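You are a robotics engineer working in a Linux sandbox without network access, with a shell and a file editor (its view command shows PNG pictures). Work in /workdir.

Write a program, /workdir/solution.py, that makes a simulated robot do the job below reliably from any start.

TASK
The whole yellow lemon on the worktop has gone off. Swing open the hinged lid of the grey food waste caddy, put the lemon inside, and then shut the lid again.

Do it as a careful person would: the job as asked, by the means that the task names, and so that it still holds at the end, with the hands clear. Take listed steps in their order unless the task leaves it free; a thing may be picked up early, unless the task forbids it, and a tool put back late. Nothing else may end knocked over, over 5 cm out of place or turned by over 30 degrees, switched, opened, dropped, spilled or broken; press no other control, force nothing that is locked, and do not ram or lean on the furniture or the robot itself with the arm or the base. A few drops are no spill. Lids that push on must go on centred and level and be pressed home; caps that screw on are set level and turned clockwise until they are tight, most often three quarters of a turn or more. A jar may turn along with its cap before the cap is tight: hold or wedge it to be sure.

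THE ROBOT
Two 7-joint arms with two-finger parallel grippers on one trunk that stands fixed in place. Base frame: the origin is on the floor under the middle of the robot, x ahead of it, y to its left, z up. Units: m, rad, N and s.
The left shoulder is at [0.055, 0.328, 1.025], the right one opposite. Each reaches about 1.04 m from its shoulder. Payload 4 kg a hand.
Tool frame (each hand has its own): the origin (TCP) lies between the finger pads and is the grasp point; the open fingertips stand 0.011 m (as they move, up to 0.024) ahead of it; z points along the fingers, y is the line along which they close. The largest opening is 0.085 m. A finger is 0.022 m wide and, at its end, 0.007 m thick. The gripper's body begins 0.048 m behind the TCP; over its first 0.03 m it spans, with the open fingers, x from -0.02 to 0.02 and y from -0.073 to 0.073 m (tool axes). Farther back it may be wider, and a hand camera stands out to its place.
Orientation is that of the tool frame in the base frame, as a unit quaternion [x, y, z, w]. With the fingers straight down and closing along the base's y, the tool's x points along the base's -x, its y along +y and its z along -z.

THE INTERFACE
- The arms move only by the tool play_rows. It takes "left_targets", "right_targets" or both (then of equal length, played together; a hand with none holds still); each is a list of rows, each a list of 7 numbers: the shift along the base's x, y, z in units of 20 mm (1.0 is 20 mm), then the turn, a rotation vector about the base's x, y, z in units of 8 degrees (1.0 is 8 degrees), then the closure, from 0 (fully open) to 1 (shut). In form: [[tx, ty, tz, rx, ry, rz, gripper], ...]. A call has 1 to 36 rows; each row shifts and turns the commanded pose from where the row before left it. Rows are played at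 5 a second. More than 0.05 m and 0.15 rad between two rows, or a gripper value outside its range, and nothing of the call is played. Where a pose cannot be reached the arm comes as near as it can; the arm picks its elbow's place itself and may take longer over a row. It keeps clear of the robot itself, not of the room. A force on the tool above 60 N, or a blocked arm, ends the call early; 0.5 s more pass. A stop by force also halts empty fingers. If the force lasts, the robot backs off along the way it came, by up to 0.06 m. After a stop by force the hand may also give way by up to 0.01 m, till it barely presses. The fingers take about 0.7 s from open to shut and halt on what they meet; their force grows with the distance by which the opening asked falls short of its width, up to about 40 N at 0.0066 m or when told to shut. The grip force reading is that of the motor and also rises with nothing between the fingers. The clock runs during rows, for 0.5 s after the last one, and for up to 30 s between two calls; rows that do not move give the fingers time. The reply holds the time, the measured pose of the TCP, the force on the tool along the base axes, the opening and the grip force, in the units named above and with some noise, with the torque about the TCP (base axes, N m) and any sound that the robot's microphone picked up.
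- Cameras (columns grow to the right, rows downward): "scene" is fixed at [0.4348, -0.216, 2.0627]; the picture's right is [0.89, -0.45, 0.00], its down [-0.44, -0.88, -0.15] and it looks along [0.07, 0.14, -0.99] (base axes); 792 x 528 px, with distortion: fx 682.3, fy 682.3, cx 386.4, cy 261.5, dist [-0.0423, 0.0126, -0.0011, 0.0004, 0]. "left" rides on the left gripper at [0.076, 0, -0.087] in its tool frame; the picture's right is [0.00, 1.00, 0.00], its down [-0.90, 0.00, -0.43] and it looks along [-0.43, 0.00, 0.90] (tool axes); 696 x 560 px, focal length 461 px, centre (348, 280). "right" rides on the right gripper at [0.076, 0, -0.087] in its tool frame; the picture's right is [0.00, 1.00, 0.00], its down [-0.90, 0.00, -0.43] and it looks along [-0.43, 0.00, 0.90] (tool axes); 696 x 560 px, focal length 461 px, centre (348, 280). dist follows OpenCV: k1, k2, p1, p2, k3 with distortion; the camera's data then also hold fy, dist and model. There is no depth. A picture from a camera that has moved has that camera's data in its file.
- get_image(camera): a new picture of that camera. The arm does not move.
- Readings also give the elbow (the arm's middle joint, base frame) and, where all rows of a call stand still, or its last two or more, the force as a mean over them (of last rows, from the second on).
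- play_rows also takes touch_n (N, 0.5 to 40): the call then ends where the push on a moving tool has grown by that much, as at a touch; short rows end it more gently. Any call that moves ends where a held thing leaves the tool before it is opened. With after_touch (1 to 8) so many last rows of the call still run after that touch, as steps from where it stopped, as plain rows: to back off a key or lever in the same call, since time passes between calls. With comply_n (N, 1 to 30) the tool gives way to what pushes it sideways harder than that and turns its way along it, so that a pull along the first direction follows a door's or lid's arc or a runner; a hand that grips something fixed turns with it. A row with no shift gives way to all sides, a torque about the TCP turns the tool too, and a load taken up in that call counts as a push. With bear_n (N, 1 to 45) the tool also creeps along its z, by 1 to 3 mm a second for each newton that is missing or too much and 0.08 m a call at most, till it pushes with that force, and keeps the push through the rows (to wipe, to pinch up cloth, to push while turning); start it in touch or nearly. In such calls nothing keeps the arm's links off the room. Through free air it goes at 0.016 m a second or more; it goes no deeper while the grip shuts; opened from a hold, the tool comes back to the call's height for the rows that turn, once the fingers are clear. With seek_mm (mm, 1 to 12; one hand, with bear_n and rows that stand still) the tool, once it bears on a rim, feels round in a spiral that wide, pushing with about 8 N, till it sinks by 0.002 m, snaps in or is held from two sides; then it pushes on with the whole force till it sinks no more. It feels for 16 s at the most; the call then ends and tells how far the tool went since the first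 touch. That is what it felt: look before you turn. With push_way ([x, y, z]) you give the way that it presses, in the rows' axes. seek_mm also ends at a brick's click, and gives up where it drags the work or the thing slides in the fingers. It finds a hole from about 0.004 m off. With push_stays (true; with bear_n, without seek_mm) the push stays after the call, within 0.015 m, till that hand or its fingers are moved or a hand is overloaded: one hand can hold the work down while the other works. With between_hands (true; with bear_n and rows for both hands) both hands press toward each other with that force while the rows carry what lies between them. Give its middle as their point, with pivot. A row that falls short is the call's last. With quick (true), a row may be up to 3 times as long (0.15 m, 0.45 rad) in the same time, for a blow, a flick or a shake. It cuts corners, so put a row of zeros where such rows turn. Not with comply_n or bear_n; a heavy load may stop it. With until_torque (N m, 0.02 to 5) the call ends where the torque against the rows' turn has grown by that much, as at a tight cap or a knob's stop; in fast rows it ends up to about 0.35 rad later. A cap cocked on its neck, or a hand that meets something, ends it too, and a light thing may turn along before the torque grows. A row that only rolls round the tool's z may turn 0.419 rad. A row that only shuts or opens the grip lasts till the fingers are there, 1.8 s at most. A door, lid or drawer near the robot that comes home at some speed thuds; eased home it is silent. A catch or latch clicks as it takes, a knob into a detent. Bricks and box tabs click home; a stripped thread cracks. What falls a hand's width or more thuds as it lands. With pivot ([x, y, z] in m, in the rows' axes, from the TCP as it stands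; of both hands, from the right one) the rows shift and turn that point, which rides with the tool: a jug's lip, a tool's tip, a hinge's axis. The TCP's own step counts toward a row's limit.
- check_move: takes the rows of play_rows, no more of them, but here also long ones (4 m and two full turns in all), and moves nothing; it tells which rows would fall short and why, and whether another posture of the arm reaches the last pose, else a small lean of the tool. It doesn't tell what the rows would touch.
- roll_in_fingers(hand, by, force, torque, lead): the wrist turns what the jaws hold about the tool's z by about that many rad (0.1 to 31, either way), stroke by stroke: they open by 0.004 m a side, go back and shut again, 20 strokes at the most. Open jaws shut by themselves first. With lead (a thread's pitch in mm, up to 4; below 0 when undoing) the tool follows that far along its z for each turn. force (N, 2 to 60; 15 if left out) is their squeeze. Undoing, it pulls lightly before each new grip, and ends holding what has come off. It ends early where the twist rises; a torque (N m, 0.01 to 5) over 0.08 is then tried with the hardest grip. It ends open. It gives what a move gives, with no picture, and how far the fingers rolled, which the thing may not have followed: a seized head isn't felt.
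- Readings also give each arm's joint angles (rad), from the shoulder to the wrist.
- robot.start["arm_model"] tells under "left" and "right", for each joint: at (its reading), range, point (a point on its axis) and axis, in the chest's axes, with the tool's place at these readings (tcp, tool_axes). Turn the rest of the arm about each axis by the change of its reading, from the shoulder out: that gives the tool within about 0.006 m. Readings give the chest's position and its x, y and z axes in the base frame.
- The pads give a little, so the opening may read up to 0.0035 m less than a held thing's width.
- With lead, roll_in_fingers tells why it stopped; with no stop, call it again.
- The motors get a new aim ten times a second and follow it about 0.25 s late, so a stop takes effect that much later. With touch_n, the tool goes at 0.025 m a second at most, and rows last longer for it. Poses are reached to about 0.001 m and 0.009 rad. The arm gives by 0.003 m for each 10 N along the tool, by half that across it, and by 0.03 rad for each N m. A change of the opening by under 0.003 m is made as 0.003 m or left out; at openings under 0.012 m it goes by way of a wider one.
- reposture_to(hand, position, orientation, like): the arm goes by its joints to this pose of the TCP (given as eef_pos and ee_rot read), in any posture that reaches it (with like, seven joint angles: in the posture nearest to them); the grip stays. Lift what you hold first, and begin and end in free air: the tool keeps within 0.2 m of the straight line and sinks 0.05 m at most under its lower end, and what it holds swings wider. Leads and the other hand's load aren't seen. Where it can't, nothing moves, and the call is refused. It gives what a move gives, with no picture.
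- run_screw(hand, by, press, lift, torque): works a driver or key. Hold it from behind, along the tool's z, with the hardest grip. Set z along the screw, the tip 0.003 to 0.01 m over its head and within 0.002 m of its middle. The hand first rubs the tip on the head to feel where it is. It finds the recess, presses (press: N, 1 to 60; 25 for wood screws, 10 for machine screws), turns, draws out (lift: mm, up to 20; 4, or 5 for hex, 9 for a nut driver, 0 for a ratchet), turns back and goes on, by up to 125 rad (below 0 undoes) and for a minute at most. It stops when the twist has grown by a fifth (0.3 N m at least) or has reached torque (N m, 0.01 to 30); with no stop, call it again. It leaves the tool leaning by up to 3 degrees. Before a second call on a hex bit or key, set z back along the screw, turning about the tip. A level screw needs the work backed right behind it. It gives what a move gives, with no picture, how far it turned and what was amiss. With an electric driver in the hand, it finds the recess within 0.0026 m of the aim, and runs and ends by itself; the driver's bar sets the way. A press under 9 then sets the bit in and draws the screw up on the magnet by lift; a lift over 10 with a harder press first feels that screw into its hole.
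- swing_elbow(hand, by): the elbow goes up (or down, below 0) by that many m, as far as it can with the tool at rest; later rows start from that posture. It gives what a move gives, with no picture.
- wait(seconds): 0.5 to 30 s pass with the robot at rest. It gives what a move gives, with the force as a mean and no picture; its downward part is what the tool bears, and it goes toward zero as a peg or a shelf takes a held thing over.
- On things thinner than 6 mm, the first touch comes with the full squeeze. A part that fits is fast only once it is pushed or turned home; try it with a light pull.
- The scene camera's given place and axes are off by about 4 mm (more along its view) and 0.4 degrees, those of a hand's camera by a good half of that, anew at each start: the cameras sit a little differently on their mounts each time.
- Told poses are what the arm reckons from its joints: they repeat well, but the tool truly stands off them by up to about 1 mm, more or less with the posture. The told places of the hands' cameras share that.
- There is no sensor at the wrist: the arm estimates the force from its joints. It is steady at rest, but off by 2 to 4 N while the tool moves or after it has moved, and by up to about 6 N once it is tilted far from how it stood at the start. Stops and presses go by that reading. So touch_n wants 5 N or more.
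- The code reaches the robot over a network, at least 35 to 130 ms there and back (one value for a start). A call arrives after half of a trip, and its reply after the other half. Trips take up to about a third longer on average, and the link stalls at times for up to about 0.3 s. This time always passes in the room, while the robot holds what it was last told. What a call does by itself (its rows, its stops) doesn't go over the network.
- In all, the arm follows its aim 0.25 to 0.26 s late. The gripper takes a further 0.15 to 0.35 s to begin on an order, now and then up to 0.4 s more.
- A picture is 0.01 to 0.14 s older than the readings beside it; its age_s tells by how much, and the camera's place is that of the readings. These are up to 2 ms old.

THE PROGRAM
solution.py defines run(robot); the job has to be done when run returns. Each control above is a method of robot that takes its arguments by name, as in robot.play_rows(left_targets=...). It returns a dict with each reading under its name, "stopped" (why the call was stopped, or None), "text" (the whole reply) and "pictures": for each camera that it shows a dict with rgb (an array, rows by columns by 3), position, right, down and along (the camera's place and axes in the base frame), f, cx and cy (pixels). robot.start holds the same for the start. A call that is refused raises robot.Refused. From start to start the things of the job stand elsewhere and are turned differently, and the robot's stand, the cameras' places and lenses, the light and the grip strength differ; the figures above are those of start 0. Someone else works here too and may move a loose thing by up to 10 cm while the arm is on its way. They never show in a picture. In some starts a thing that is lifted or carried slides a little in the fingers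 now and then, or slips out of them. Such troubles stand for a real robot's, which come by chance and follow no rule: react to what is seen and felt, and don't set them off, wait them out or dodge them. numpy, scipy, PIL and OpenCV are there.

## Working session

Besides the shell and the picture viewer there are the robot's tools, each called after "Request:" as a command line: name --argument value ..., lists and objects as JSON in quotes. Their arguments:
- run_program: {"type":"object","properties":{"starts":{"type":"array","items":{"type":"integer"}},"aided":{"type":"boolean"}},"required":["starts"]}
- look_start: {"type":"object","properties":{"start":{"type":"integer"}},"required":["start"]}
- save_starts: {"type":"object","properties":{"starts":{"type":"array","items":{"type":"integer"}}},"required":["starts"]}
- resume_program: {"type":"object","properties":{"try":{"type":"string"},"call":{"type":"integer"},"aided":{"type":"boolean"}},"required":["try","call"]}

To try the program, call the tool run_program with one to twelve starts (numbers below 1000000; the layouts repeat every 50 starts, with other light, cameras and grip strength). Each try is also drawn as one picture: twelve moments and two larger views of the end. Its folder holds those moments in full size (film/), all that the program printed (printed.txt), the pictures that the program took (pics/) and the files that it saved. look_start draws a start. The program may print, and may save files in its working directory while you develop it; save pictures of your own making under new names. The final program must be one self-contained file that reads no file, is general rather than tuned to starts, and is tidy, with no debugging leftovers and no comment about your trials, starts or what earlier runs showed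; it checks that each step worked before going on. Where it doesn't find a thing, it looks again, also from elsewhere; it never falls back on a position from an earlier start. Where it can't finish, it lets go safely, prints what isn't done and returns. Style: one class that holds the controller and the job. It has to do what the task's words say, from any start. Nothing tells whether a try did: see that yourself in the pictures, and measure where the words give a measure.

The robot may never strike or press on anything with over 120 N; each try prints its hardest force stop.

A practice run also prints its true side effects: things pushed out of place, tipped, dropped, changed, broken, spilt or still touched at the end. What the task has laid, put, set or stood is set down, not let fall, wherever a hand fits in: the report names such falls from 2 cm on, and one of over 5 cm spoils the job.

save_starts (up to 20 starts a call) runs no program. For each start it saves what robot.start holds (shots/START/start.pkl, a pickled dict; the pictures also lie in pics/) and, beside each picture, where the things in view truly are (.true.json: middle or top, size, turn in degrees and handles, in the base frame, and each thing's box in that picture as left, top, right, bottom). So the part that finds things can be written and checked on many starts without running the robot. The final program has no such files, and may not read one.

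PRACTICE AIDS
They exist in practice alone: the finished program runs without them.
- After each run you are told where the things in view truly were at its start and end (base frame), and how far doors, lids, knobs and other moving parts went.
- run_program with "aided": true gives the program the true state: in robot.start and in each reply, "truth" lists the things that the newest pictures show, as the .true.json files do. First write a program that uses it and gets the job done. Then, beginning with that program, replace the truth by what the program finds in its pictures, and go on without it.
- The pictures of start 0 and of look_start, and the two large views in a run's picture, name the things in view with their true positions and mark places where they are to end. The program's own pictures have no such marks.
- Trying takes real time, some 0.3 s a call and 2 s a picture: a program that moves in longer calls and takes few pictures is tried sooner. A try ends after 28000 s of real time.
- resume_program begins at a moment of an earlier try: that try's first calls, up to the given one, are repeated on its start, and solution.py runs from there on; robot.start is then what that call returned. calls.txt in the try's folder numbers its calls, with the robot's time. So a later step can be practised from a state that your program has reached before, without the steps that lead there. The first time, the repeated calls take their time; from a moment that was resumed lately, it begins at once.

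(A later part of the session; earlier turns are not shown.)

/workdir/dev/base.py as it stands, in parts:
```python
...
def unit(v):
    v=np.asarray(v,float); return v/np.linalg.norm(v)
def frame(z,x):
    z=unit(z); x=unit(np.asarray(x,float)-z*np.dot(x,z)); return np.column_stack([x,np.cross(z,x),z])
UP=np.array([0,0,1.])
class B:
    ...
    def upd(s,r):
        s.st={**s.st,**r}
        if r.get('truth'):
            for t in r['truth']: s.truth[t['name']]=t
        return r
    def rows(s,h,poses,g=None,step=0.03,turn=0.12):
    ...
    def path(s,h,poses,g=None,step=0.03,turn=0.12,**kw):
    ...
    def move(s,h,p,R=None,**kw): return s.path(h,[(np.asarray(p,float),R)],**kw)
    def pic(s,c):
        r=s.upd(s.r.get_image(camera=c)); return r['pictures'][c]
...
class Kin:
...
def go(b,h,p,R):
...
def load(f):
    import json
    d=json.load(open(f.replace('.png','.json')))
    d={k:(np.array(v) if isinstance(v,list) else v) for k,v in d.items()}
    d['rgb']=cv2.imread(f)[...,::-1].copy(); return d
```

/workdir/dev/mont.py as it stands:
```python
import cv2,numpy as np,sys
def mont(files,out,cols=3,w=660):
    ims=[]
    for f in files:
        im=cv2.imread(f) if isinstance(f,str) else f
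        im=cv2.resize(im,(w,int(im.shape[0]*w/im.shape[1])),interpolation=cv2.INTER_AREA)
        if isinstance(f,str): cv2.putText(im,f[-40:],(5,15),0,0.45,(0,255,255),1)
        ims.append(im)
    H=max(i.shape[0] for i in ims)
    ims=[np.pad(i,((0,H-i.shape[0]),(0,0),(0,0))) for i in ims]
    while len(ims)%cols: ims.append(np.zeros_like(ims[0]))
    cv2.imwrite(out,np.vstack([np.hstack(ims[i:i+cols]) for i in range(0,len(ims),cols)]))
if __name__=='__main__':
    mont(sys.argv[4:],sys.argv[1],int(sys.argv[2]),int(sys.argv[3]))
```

View /workdir/dev/m0.png

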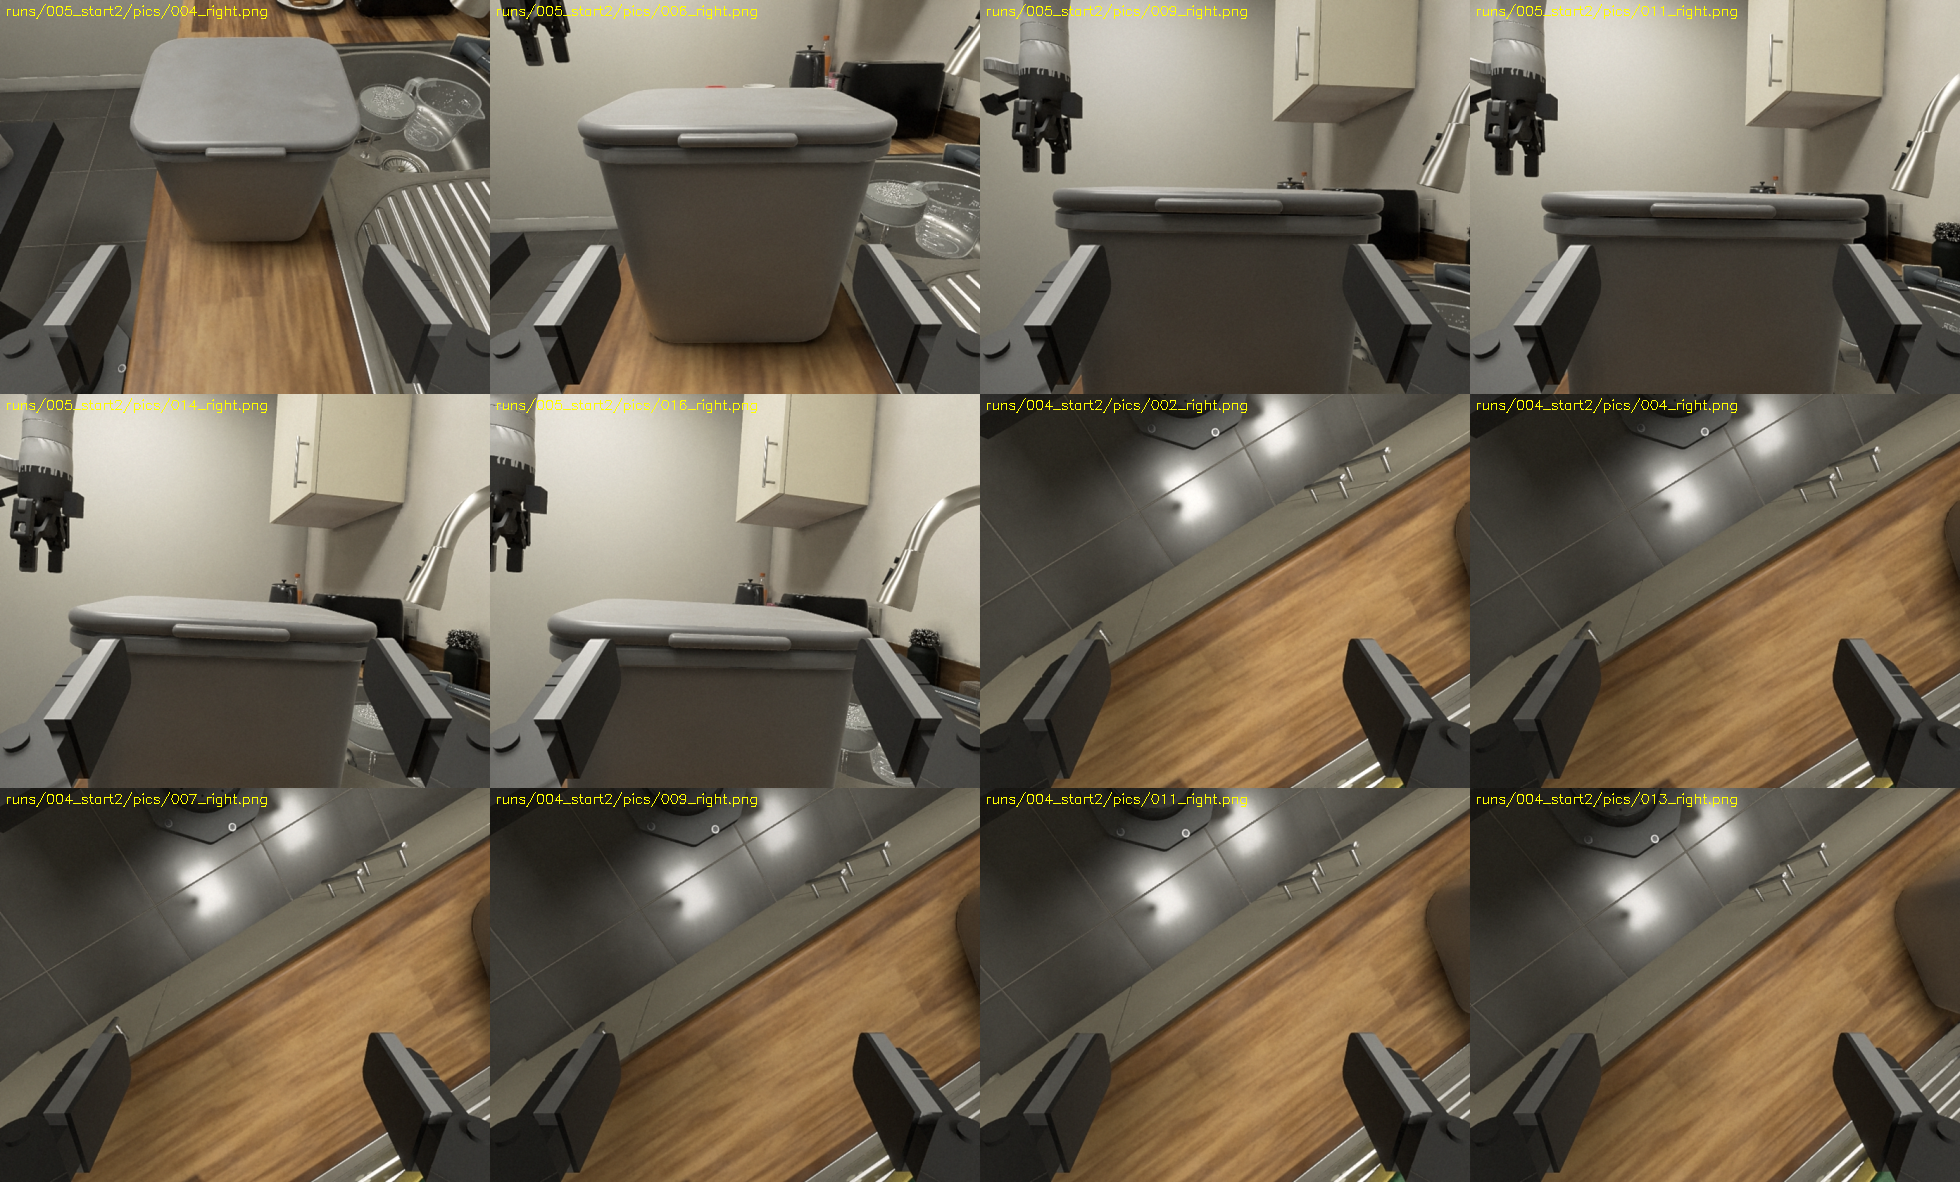

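```bash
cd /workdir; python3 -c "
import json
for x in json.load(open('shots/26/pics/000_scene.true.json'))['things']: print(x)"
cat > dev/t1.py <<'E'

def run(robot):
    b=B(robot); b.kin={h:Kin(robot.start['arm_model'][h]) for h in('left','right')}
    t=b.truth['food waste caddy lid']; print(t)
    piv=np.array(t['pivot']); ax=unit(t['axis']); d=np.array(t['handles'][0])-piv
    s=ax; e=unit(d-s*(d@s)); n0=np.cross(e,s); n0*=np.sign(n0[2])
    a0=np.arctan2(.004,.196); u0=e*np.cos(a0)-n0*np.sin(a0); n0=n0*np.cos(a0)+e*np.sin(a0)
    s=np.cross(n0,u0); print(u0,n0,s)
    def pose(th,al,gap=0.0,up=0.0):
        u=u0*np.cos(th)+n0*np.sin(th); n=n0*np.cos(th)-u0*np.sin(th)
        z=-n*np.cos(al)+u*np.sin(al); x=u*np.cos(al)+n*np.sin(al)
        R=frame(z,x)
        c=piv+u*.1875+n*.006
        k=np.clip(-al/(np.pi/2),0,1)
        # rounded edge centre in tool frame
        a=np.clip(-al,0,np.pi/2); rad=.0055+gap
        tip=.011+.0051
        if al>=0: loc=np.array([-.011-rad,0,tip-.009])
        else:
            loc=np.array([-.011-rad*np.cos(a),0,tip+rad*np.sin(a)])
        return c-R@loc-z*up,R
    h='right'
    b.move(h,b.pose(h)[0]+UP*0.15)
    al=np.radians(23)
    go(b,h,*pose(0,al,0.002,0.08))
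    def rep(k):
        b.pic('scene'); b.pic(h); t=b.truth['food waste caddy lid']; print('   ',k,t['now'],b.truth['food waste caddy']['centre'],b.st[h+'_gripper_width'],b.st[h+'_grasp_force'])
    rep('pre')
    b.move(h,*pose(0,al,0.002,0.02),g=0.02); b.move(h,*pose(0,al,0.002),step=.005); b.move(h,*pose(0,al,0.0),step=.001); rep('at')
    b.move(h,*pose(0,al,0.0),g=1-0.064/0.0853); rep('grip')
    for th in (5,15,25):
        th=np.radians(th); b.move(h,*pose(th,max(al-th,0),0.0),step=.005); rep(th)
    b.move(h,*pose(0,al,0.0),step=.005); rep('shut')
    b.move(h,*pose(0,al,0.0),g=0); b.move(h,*pose(0,al,0.002,.05)); rep('out')
E
cat dev/base.py dev/t1.py > solution.py
```

```text
{'name': 'food waste caddy lid', 'centre': [0.691, -0.221, 1.096], 'handles': [[0.791, -0.215, 1.096]], 'moves': 'turns', 'axis': [0.06, -1.0, 0.0], 'pivot': [0.595, -0.227, 1.089], 'now': -0.0, 'shut_open': [0.0, 108.0], 'box': [158, 214, 326, 379]}
{'name': 'lemon', 'centre': [0.592, 0.04, 0.928], 'corners': [[0.619, 0.031, 0.93], [0.596, 0.087, 0.929], [0.563, 0.046, 0.926], [0.587, 0.002, 0.928]], 'top_z': 0.957, 'box': [379, 381, 417, 426]}
{'name': 'food waste caddy', 'centre': [0.691, -0.221, 0.995], 'size': [0.216, 0.19, 0.188], 'yaw': 94.0, 'tilt': 1, 'foot_top_z': [0.9, 1.09], 'box': [243, 309, 325, 381]}
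{'name': 'food waste caddy handle', 'centre': [0.597, -0.227, 1.053], 'handles': [[0.564, -0.229, 1.05]], 'moves': 'turns', 'axis': [-0.06, 1.0, 0.0], 'pivot': [0.69, -0.221, 1.061], 'now': -94.0, 'shut_open': [-94.0, 94.0], 'box': [241, 201, 354, 357]}
```

Request:
run_program --starts '[26]' --aided true

```text
start 26: the program ran to its end; ended at 25 s after 27 calls; force stops 0; side effects: none; picture: runs/011_start26/film.png
truly, at the start (base frame, m): food waste caddy lid middle [0.691, -0.221, 1.096], turned to -0.0 degrees (shut 0.0, open 108.0); lemon middle [0.592, 0.04, 0.928]; food waste caddy middle [0.691, -0.221, 0.995], turned 94.0 degrees; food waste caddy handle middle [0.597, -0.227, 1.053], turned to -94.0 degrees (shut -94.0, open 94.0)
truly, at the end (base frame, m): food waste caddy lid middle [0.687, -0.22, 1.096], turned to -0.0 degrees (shut 0.0, open 108.0); lemon middle [0.592, 0.04, 0.928]; food waste caddy middle [0.687, -0.22, 0.995], turned 93.0 degrees; food waste caddy handle middle [0.593, -0.225, 1.053], turned to -94.0 degrees (shut -94.0, open 94.0); sponge middle [0.875, -0.29, 0.914]; cut glass carafe middle [0.994, -0.16, 0.994], turned -82.0 degrees; dish brush middle [0.96, -0.405, 0.917], turned -2.0 degrees; stained mug middle [1.075, -0.305, 0.945], turned -140.0 degrees
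truly, parts that move: food waste caddy lid turns from 0 (shut) to 108 (open) degrees: -0 at the start, -0 to -0 on the way, -0 at the end; food waste caddy handle turns from -94 (shut) to 94 (open) degrees: -94 at the start, -94 to -94 on the way, -94 at the end
: [0.0, 108.0]}
[0.9981 0.0599 0.0152] [-0.0152 -0.0009  0.9999] [-0.0599  0.9982  0.    ]
right at [ 0.3733 -0.3356  1.28  ] err [-0.0006 -0.0003  0.0005] rot err 0.000 F [-0.5, -0.2, -0.6] w 0.0851 t 2.5 q [2.098, -0.138, 1.939, 1.033, 0.141, 2.058, 3.054]
no ik [ 0.7638 -0.2169  1.185 ]
    pre -0.0 [0.691, -0.221, 0.995] 0.0851 0.1
right at [ 0.7816 -0.2183  1.1298] err [-0.0064 -0.0029 -0.0003] rot err 0.034 F [-1.2, 1.5, 0.0] w 0.0851 t 9.4 q [3.058, -0.979, 1.703, 0.454, 1.309, 1.646, -0.293]
right at [ 0.7923 -0.2179  1.1202] err [-0.0038 -0.003   0.0084] rot err 0.015 F [-2.0, -1.5, 10.2] w 0.0815 t 11.6 q [3.065, -1.007, 1.655, 0.454, 1.382, 1.632, -0.332]
right at [ 0.7933 -0.2215  1.1174] err [-0.0009 -0.0065  0.0064] rot err 0.026 F [-0.4, -4.1, 16.5] w 0.0832 t 14.2 q [3.063, -1.012, 1.651, 0.466, 1.407, 1.632, -0.346]
    at -0.0 [0.693, -0.221, 0.996] 0.0832 9.1
right at [ 0.7925 -0.2137  1.121 ] err [-0.0017  0.0013  0.01  ] rot err 0.026 F [0.2, 0.8, 22.1] w 0.0629 t 15.8 q [3.058, -1.011, 1.634, 0.468, 1.389, 1.625, -0.347]
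    grip -0.0 [0.693, -0.221, 0.996] 0.0629 7.1
right at [ 0.7914 -0.2139  1.1213] err [-0.0014  0.0012 -0.006 ] rot err 0.022 F [0.5, 3.5, 20.9] w 0.0623 t 17.0 q [3.065, -1.011, 1.635, 0.454, 1.389, 1.634, -0.337]
    0.08726646259971647 -0.0 [0.692, -0.221, 0.995] 0.0623 6.2
right at [ 0.7911 -0.2143  1.1216] err [ 0.0055  0.0013 -0.0376] rot err 0.020 F [2.9, 4.0, 16.3] w 0.0616 t 18.2 q [3.063, -1.009, 1.635, 0.452, 1.388, 1.635, -0.337]
    0.2617993877991494 -0.0 [0.692, -0.221, 0.995] 0.0616 3.4
STOP stopped in row 5 (right hand): the held thing left the tool; the commanded pose is now the measured one
right at [ 0.7873 -0.2174  1.1218] err [ 0.0148 -0.0011 -0.068 ] rot err 0.024 F [-0.3, 2.3, 1.5] w 0.064 t 20.0 q [3.049, -1.002, 1.635, 0.483, 1.386, 1.639, -0.353]
    0.4363323129985824 -0.0 [0.689, -0.222, 0.995] 0.064 0.0
right at [ 0.7916 -0.2151  1.1206] err [-0.0026 -0.0001  0.0096] rot err 0.022 F [-1.2, 2.1, 9.6] w 0.0612 t 22.3 q [3.056, -1.009, 1.635, 0.464, 1.386, 1.628, -0.34]
    shut -0.0 [0.691, -0.219, 0.996] 0.0612 7.6
right at [ 0.7937 -0.2178  1.1106] err [-0.0005 -0.0028 -0.0004] rot err 0.010 F [1.3, -0.1, 7.4] w 0.0857 t 23.8 q [3.06, -1.021, 1.644, 0.464, 1.393, 1.63, -0.349]
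right at [ 0.7886 -0.2181  1.1158] err [ 0.0127 -0.002  -0.0418] rot err 0.007 F [-1.2, 0.5, 0.3] w 0.0851 t 24.6 q [3.065, -1.005, 1.674, 0.459, 1.367, 1.641, -0.342]
    out -0.0 [0.687, -0.22, 0.995] 0.0851 0.0
```

```bash
cd /workdir; cat > dev/t2.py <<'E'

def run(robot):
    b=B(robot); b.kin={h:Kin(robot.start['arm_model'][h]) for h in('left','right')}
    def lid():
        t=b.truth['food waste caddy lid']; c=np.array(b.truth['food waste caddy']['centre']); y=np.radians(b.truth['food waste caddy']['yaw'])
        f=np.array([np.sin(y),-np.cos(y),0]); c[2]=0.9
        return c,f,np.cross(UP,f)
    h='left'; w=0.06; g=1-w/0.0853; sh=np.sqrt(0.0575**2-(w/2-0.0057)**2)-0.044
    def pose(c,f,s,pitch,yaw,inward,hh):
        out=-s if s[0]>0 else s
        d=-out*np.cos(yaw)+f*np.sin(yaw)*SG
        z=d*np.cos(pitch)-UP*np.sin(pitch); y=unit(np.cross(z,np.cross(UP,z))); R=np.column_stack([np.cross(y,z),y,z])
        cs=np.array([[a,-w/2,.011+sh] for a in(-.011,.011)])@R.T
        k=cs[np.argmin(cs@out)]
        return c+f*0.04+out*(0.108-inward)+UP*hh-k,R
    SG=1
    b.move(h,b.pose(h)[0]+UP*0.15)
    b.move('right',b.pose('right')[0]+[-0.1,-0.2,0.1])
    def rep(k):
        b.pic('scene'); t=b.truth['food waste caddy lid']; print('   ==',k,t['now'],b.truth['food waste caddy']['centre'],b.truth['food waste caddy']['yaw'],b.st[h+'_wrist_force'])
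    import io,contextlib
    def mv(*a,**k):
        with contextlib.redirect_stdout(io.StringIO()) as o: b.move(h,*a,**k)
        if 'STOP' in o.getvalue() or np.linalg.norm(b.pose(h)[0]-a[0])>0.002: print(o.getvalue())
    first=True
    for pitch,yaw,ov,more in ((30,0,0.001,0.001),(30,0,0.003,0.0),(30,0,0.001,0.004),(30,35,0.001,0.001),(30,35,0.003,0),(30,35,0.001,0.004),(45,35,0.002,0.002)):
        pitch,yaw=np.radians([pitch,yaw]); c,f,s=lid(); P=lambda i,hh:pose(c,f,s,pitch,yaw,i,hh)
        if first: go(b,h,*P(-0.06,0.24)); first=False
        mv(*P(-0.03,0.19),g=g); mv(*P(-0.006,0.183)); mv(*P(ov,0.183),step=0.002); rep('pressed %s'%((round(pitch,2),round(yaw,2),ov,more),))
        mv(*P(ov+more,0.205),step=0.003); rep('up'); b.pic(h)
        mv(*P(ov+more,0.183),step=0.003); mv(*P(-0.03,0.19)); rep('out')
E
cat dev/base.py dev/t2.py > solution.py
```

```text
(no output)
```

Request:
run_program --starts '[2]' --aided true

```text
start 2: the program ran to its end; ended at 84 s after 73 calls; force stops 0; side effects: caddy was pushed out of place; picture: runs/012_start2/film.png
truly, at the start (base frame, m): food waste caddy lid middle [0.649, 0.057, 1.095], turned to -0.0 degrees (shut 0.0, open 108.0); lemon middle [0.606, 0.3, 0.928]; food waste caddy middle [0.649, 0.058, 0.994], turned -3.0 degrees; food waste caddy handle middle [0.654, 0.152, 1.053], turned to -94.0 degrees (shut -94.0, open 94.0)
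truly, at the end (base frame, m): food waste caddy lid middle [0.665, 0.114, 1.095], turned to -0.0 degrees (shut 0.0, open 108.0); lemon middle [0.606, 0.3, 0.928]; food waste caddy middle [0.665, 0.115, 0.994], turned 3.0 degrees; food waste caddy handle middle [0.66, 0.208, 1.053], turned to -94.0 degrees (shut -94.0, open 94.0)
truly, parts that move: food waste caddy lid turns from 0 (shut) to 108 (open) degrees: -0 at the start, -0 to 3.5 on the way, -0 at the end; food waste caddy handle turns from -94 (shut) to 94 (open) degrees: -94 at the start, -94 to -94 on the way, -94 at the end; spray rocker turns from 12 (shut) to 0 (open) degrees: 0 at the start, 0 to 0 on the way, 0 at the end; pause button slides from 3 (shut) to 0 (open) mm: -0 at the start, -0 to -0 on the way, -0 at the end; spray head slides from 0 (shut) to 150 (open) mm: -0 at the start, -0 to -0 on the way, -0 at the end
left at [0.373  0.3351 1.2796] err [-0.0009  0.0001  0.    ] rot err 0.000 F [-1.2, -0.5, -1.1] w 0.0851 t 4.4 q [-2.704, -0.108, -2.492, 0.998, -0.073, 2.056, -2.969]
right at [ 0.2741 -0.5356  1.2296] err [ 0.0003 -0.0001  0.0002] rot err 0.000 F [-0.3, 1.0, 2.2] w 0.0851 t 6.8 q [-1.944, 0.049, -1.225, 1.251, 0.045, 1.871, -2.409]
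go left [-1.0176 -0.1964 -1.8502  1.864  -2.1889 -0.6723  0.1046] -> [-0.997, -0.202, -1.819, 1.866, -2.204, -0.66, 0.117] [-0.0003  0.0001 -0.0001] None 17.4
   == pressed (np.float64(0.52), np.float64(0.0), 0.001, 0.001) -0.0 [0.642, 0.114, 0.994] -2.0 [-3.3, -1.3, 2.2]
   == up 3.5 [0.645, 0.115, 0.994] -1.0 [-2.5, -1.1, -1.2]
   == out -0.0 [0.645, 0.115, 0.994] -1.0 [-1.7, -2.0, 0.6]
   == pressed (np.float64(0.52), np.float64(0.0), 0.003, 0.0) -0.0 [0.647, 0.115, 0.994] -1.0 [-4.0, -1.2, -0.3]
   == up -0.0 [0.647, 0.115, 0.994] -1.0 [-0.8, -2.4, -0.7]
   == out -0.0 [0.648, 0.115, 0.994] -1.0 [0.4, -1.1, 0.6]
   == pressed (np.float64(0.52), np.float64(0.0), 0.001, 0.004) -0.0 [0.648, 0.115, 0.994] -1.0 [-1.1, -1.7, 0.8]
   == up -0.0 [0.651, 0.115, 0.994] 0.0 [-0.8, -2.4, 1.0]
   == out -0.0 [0.652, 0.115, 0.994] 0.0 [-0.5, -0.3, -0.3]
   == pressed (np.float64(0.52), np.float64(0.61), 0.001, 0.001) -0.0 [0.652, 0.115, 0.994] 0.0 [-1.5, -2.3, 0.2]
   == up -0.0 [0.653, 0.115, 0.994] 0.0 [-1.8, -2.2, 1.7]
   == out -0.0 [0.654, 0.115, 0.994] 1.0 [-1.9, -1.2, 1.1]
   == pressed (np.float64(0.52), np.float64(0.61), 0.003, 0) -0.0 [0.655, 0.115, 0.994] 1.0 [-2.2, -2.0, 1.6]
   == up -0.0 [0.657, 0.115, 0.994] 1.0 [-1.6, -0.5, 1.1]
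   == out -0.0 [0.657, 0.115, 0.994] 1.0 [0.3, -1.2, 0.2]
   == pressed (np.float64(0.52), np.float64(0.61), 0.001, 0.004) -0.0 [0.657, 0.115, 0.994] 1.0 [-2.0, 0.3, 0.7]
   == up -0.0 [0.66, 0.115, 0.994] 2.0 [-1.4, -0.5, 1.7]
   == out -0.0 [0.661, 0.115, 0.994] 2.0 [0.7, -1.9, 1.6]
   == pressed (np.float64(0.79), np.float64(0.61), 0.002, 0.002) -0.0 [0.662, 0.115, 0.994] 2.0 [-3.5, -1.4, 1.1]
   == up -0.0 [0.664, 0.115, 0.994] 3.0 [1.2, -0.3, 0.0]
   == out -0.0 [0.665, 0.115, 0.994] 3.0 [-0.8, -0.3, 1.5]
```

View /workdir/runs/012_start2/film.png

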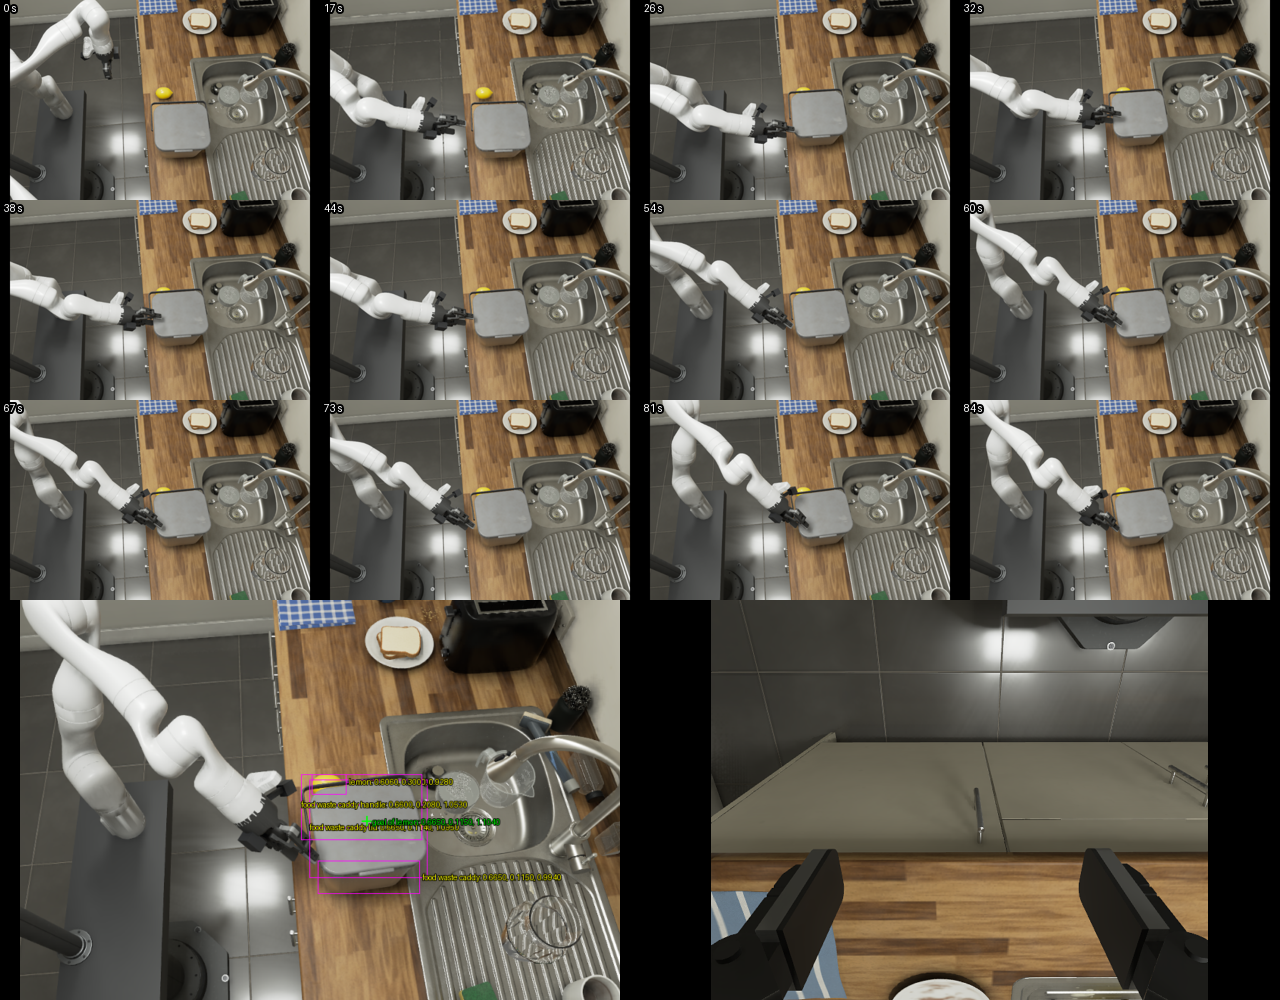

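```bash
cd /workdir; head -20 runs/012_start2/calls.txt | cut -c1-220; ls runs/012_start2/film; python3 dev/mont.py dev/m0.png 4 490 runs/012_start2/pics/*_left.png
```

```text
1 4.4 s play_rows
2 6.8 s play_rows
3 17.4 s reposture_to
4 18.6 s play_rows
5 19.3 s play_rows
6 20.7 s play_rows
7 20.8 s get_image
8 23.0 s play_rows
9 23.1 s get_image
10 23.1 s get_image
11 25.1 s play_rows
12 26.3 s play_rows
13 26.4 s get_image
14 27.4 s play_rows
15 28.1 s play_rows
16 29.7 s play_rows
17 29.8 s get_image
18 32.0 s play_rows
19 32.0 s get_image
20 32.1 s get_image
00_0s.png
01_17s.png
02_26s.png
03_32s.png
04_38s.png
05_44s.png
06_54s.png
07_60s.png
08_67s.png
09_73s.png
10_81s.png
11_84s.png
```

View /workdir/dev/m0.png

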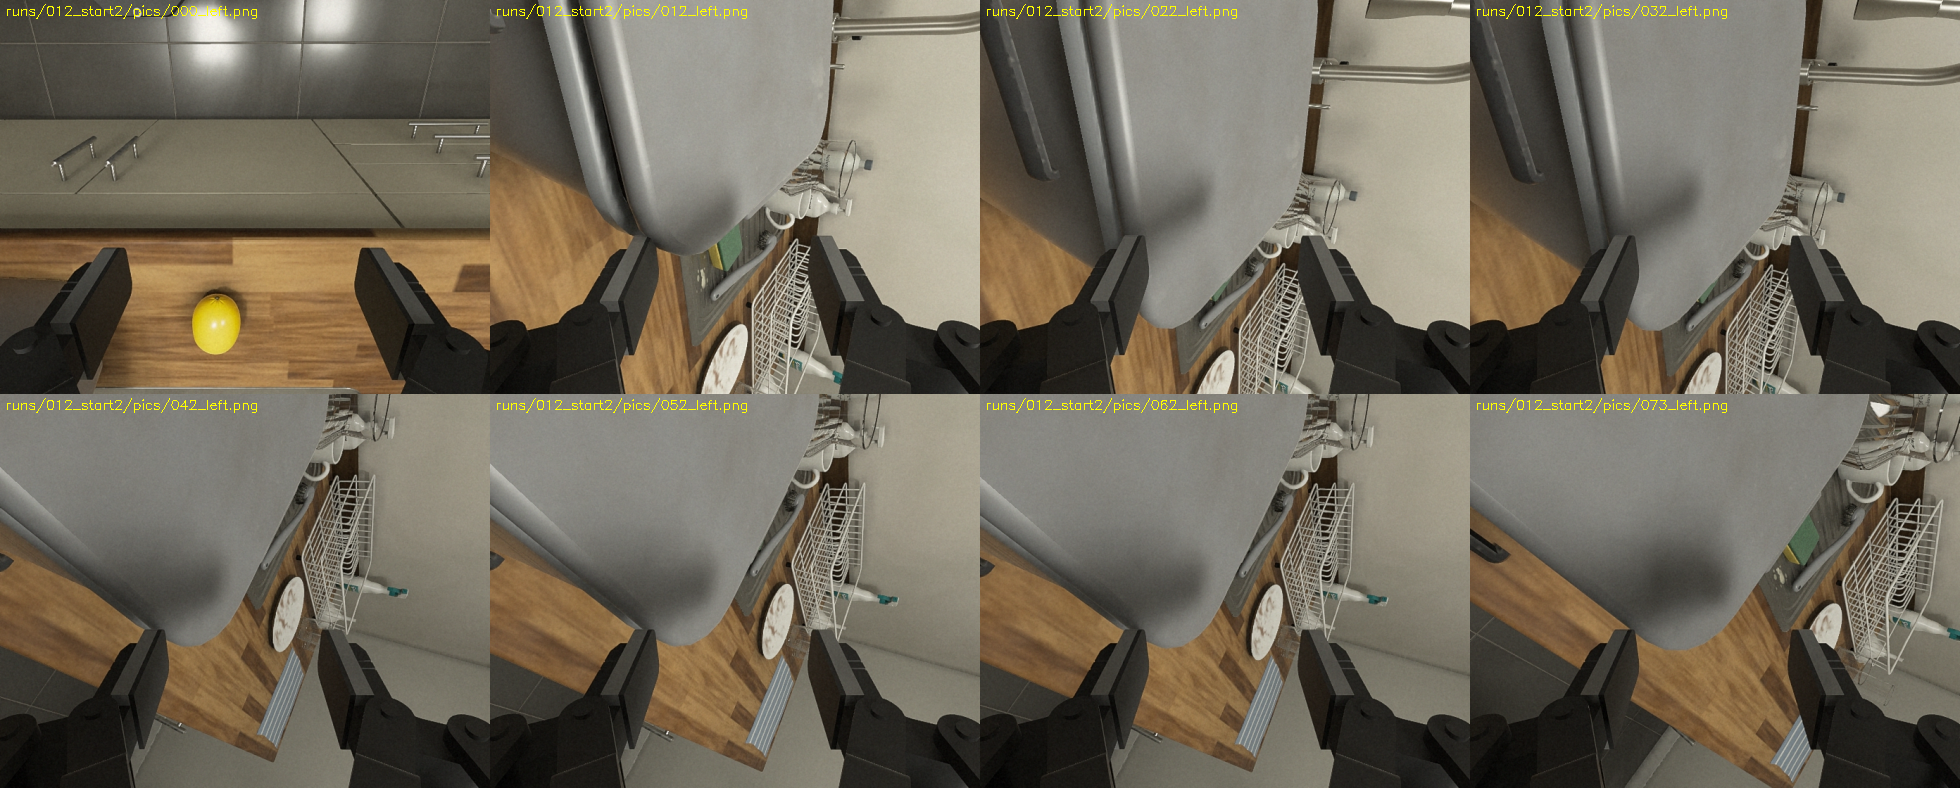

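```bash
cd /workdir; cat >> dev/base.py <<'E'

L1,L2,L3=.4208,.3145,.3096
def aik(h,p,R):
    sg=1 if h=='left' else -1
    W=p-L3*R[:,2]-[.06,.33*sg,1.025]; d=np.linalg.norm(W)
    a1=np.arctan2(W[1],W[0]); a4=np.arccos(np.clip((d*d-L1*L1-L2*L2)/(2*L1*L2),-1,1))
    a2=np.arctan2(np.hypot(W[0],W[1]),W[2])-np.arctan2(L2*np.sin(a4),L1+L2*np.cos(a4))
    M=Rot.from_euler('ZY',[a1,a2+a4]).as_matrix().T@R*[-1,-1,1]
    a=np.array([a1,a2,0,a4,np.arctan2(M[1,2],M[0,2]),np.arccos(M[2,2]),np.arctan2(M[2,1],-M[2,0])])
    return a*[-sg,1,sg,1,sg,1,sg],d
def go2(b,h,p,R):
    q,d=aik(h,p,R)
    try:
        r=b.upd(b.r.reposture_to(hand=h,position=[float(x) for x in p],orientation=[float(x) for x in Rot.from_matrix(R).as_quat()],like=[float(x) for x in q]))
        print('go',h,q,'d %.3f'%d,'->',r[h+'_joint angles'],b.pose(h)[0]-p,r['stopped'],r['time_s'])
    except b.r.Refused as e: print('refused',q,d,e)
E
python3 - <<'E'
s=open('dev/t1.py').read()
s=s.replace("go(b,h,*pose(0,al,0.002,0.08))","""go2(b,h,np.array([.55,-.35,1.25]),pose(0,np.radians(35))[1])
    b.move(h,*pose(0,np.radians(30),0.002,0.06))
    for a in (15,18,21,24,27):
        p=pose(0,np.radians(a)); r=robot.check_move(right_targets=b.rows(h,[p])); print(a,aik(h,*p),[k for k in r if 'short' in k],r['text'][:300])
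    b.move(h,*pose(0,al,0.002,0.04))""")
s=s.replace("b.move(h,*pose(0,al,0.0),step=.005); rep('shut')","b.path(h,[pose(np.radians(t),0) for t in (20,15)]+[pose(np.radians(t),al-np.radians(t)) for t in (10,5,0)],step=.005); rep('shut')")
open('dev/t1.py','w').write(s)
E
cat dev/base.py dev/t1.py > solution.py
```

```text
(no output)
```

Request:
run_program --starts '[26]' --aided true

```text
start 26: the program ran to its end; ended at 34 s after 35 calls; force stops 0; side effects: none; picture: runs/013_start26/film.png
truly, at the start (base frame, m): food waste caddy lid middle [0.691, -0.221, 1.096], turned to -0.0 degrees (shut 0.0, open 108.0); lemon middle [0.592, 0.04, 0.928]; food waste caddy middle [0.691, -0.221, 0.995], turned 94.0 degrees; food waste caddy handle middle [0.597, -0.227, 1.053], turned to -94.0 degrees (shut -94.0, open 94.0)
truly, at the end (base frame, m): food waste caddy lid middle [0.689, -0.222, 1.096], turned to -0.0 degrees (shut 0.0, open 108.0); lemon middle [0.592, 0.04, 0.928]; food waste caddy middle [0.689, -0.222, 0.995], turned 94.0 degrees; food waste caddy handle middle [0.595, -0.228, 1.053], turned to -94.0 degrees (shut -94.0, open 94.0); sponge middle [0.875, -0.29, 0.914]; cut glass carafe middle [0.994, -0.16, 0.994], turned -82.0 degrees; dish brush middle [0.96, -0.405, 0.917], turned -2.0 degrees; stained mug middle [1.075, -0.305, 0.945], turned -140.0 degrees
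truly, parts that move: food waste caddy lid turns from 0 (shut) to 108 (open) degrees: -0 at the start, -0 to 24.1 on the way, -0 at the end; food waste caddy handle turns from -94 (shut) to 94 (open) degrees: -94 at the start, -94 to -94 on the way, -94 at the end
0.    ,  0.4771,  0.0492,  1.405 , -0.1131]), np.float64(0.714916856637795)) [] every row is in reach
27 (array([ 0.1785,  0.7555, -0.    ,  0.642 ,  0.0581,  1.261 , -0.1226]), np.float64(0.6985489654458034)) [] every row is in reach
right at [ 0.7798 -0.2163  1.1476] err [-0.0001 -0.0004 -0.0008] rot err 0.007 F [-0.1, 0.8, 0.4] w 0.0851 t 16.6 q [0.248, 0.853, 0.457, 0.304, -0.358, 1.592, -0.031]
    pre -0.0 [0.691, -0.221, 0.995] 0.0851 0.0
right at [ 0.7882 -0.2152  1.1301] err [ 0.0002  0.0002 -0.    ] rot err 0.007 F [-1.5, 1.6, -1.2] w 0.0851 t 17.8 q [0.248, 0.874, 0.454, 0.321, -0.358, 1.56, -0.038]
right at [ 0.7962 -0.2144  1.1122] err [0.0001 0.0005 0.0004] rot err 0.011 F [-1.3, 1.6, 0.9] w 0.0851 t 19.2 q [0.264, 0.859, 0.45, 0.424, -0.353, 1.464, -0.009]
right at [ 0.7937 -0.2149  1.1105] err [-0.0005  0.0001 -0.0005] rot err 0.003 F [-0.7, 1.4, 0.2] w 0.0851 t 21.2 q [0.265, 0.862, 0.452, 0.421, -0.351, 1.477, -0.019]
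    at -0.0 [0.691, -0.221, 0.995] 0.0851 0.1
right at [ 0.7945 -0.2148  1.111 ] err [ 0.0003  0.0002 -0.    ] rot err 0.006 F [-0.7, 0.7, -1.3] w 0.0699 t 22.7 q [0.262, 0.869, 0.45, 0.403, -0.351, 1.487, -0.023]
    grip -0.0 [0.692, -0.221, 0.995] 0.0699 18.5
right at [ 0.7934 -0.2155  1.1269] err [ 0.0006 -0.0004 -0.0004] rot err 0.003 F [-0.4, 2.4, -0.6] w 0.0699 t 24.4 q [0.241, 0.881, 0.445, 0.318, -0.356, 1.548, -0.031]
    0.08726646259971647 4.5 [0.692, -0.222, 0.995] 0.0699 20.7
right at [ 0.7841 -0.2153  1.1584] err [-0.0015  0.0003 -0.0008] rot err 0.009 F [1.0, 1.5, -0.5] w 0.0699 t 27.0 q [0.188, 0.946, 0.572, 0.038, -0.515, 1.74, -0.082]
    0.2617993877991494 13.7 [0.69, -0.222, 0.995] 0.0699 20.5
right at [ 0.7722 -0.2159  1.1902] err [-0.0003  0.0004  0.0004] rot err 0.007 F [-1.9, 1.4, -1.7] w 0.0699 t 29.9 q [0.201, 0.904, 0.991, 0.019, -0.92, 1.775, -0.096]
    0.4363323129985824 24.1 [0.69, -0.221, 0.995] 0.0699 20.6
right at [ 0.7722 -0.216   1.1904] err [-0.022  -0.001   0.0794] rot err 0.040 F [-1.4, 1.5, -1.4] w 0.0699 t 31.0 q [0.201, 0.904, 0.99, 0.021, -0.918, 1.775, -0.094]
    shut 24.1 [0.69, -0.221, 0.995] 0.0699 20.2
right at [ 0.7937 -0.2158  1.1114] err [-0.0005 -0.0008  0.0004] rot err 0.004 F [-0.6, 0.8, 0.5] w 0.0851 t 32.5 q [0.361, 0.911, 1.007, 0.429, -0.845, 1.55, 0.086]
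right at [ 0.776  -0.2149  1.1568] err [ 0.0001  0.0012 -0.0008] rot err 0.006 F [1.0, 1.7, -0.8] w 0.0851 t 33.6 q [0.291, 0.892, 0.983, 0.243, -0.85, 1.688, -0.003]
    out -0.0 [0.689, -0.222, 0.995] 0.0851 0.2
```

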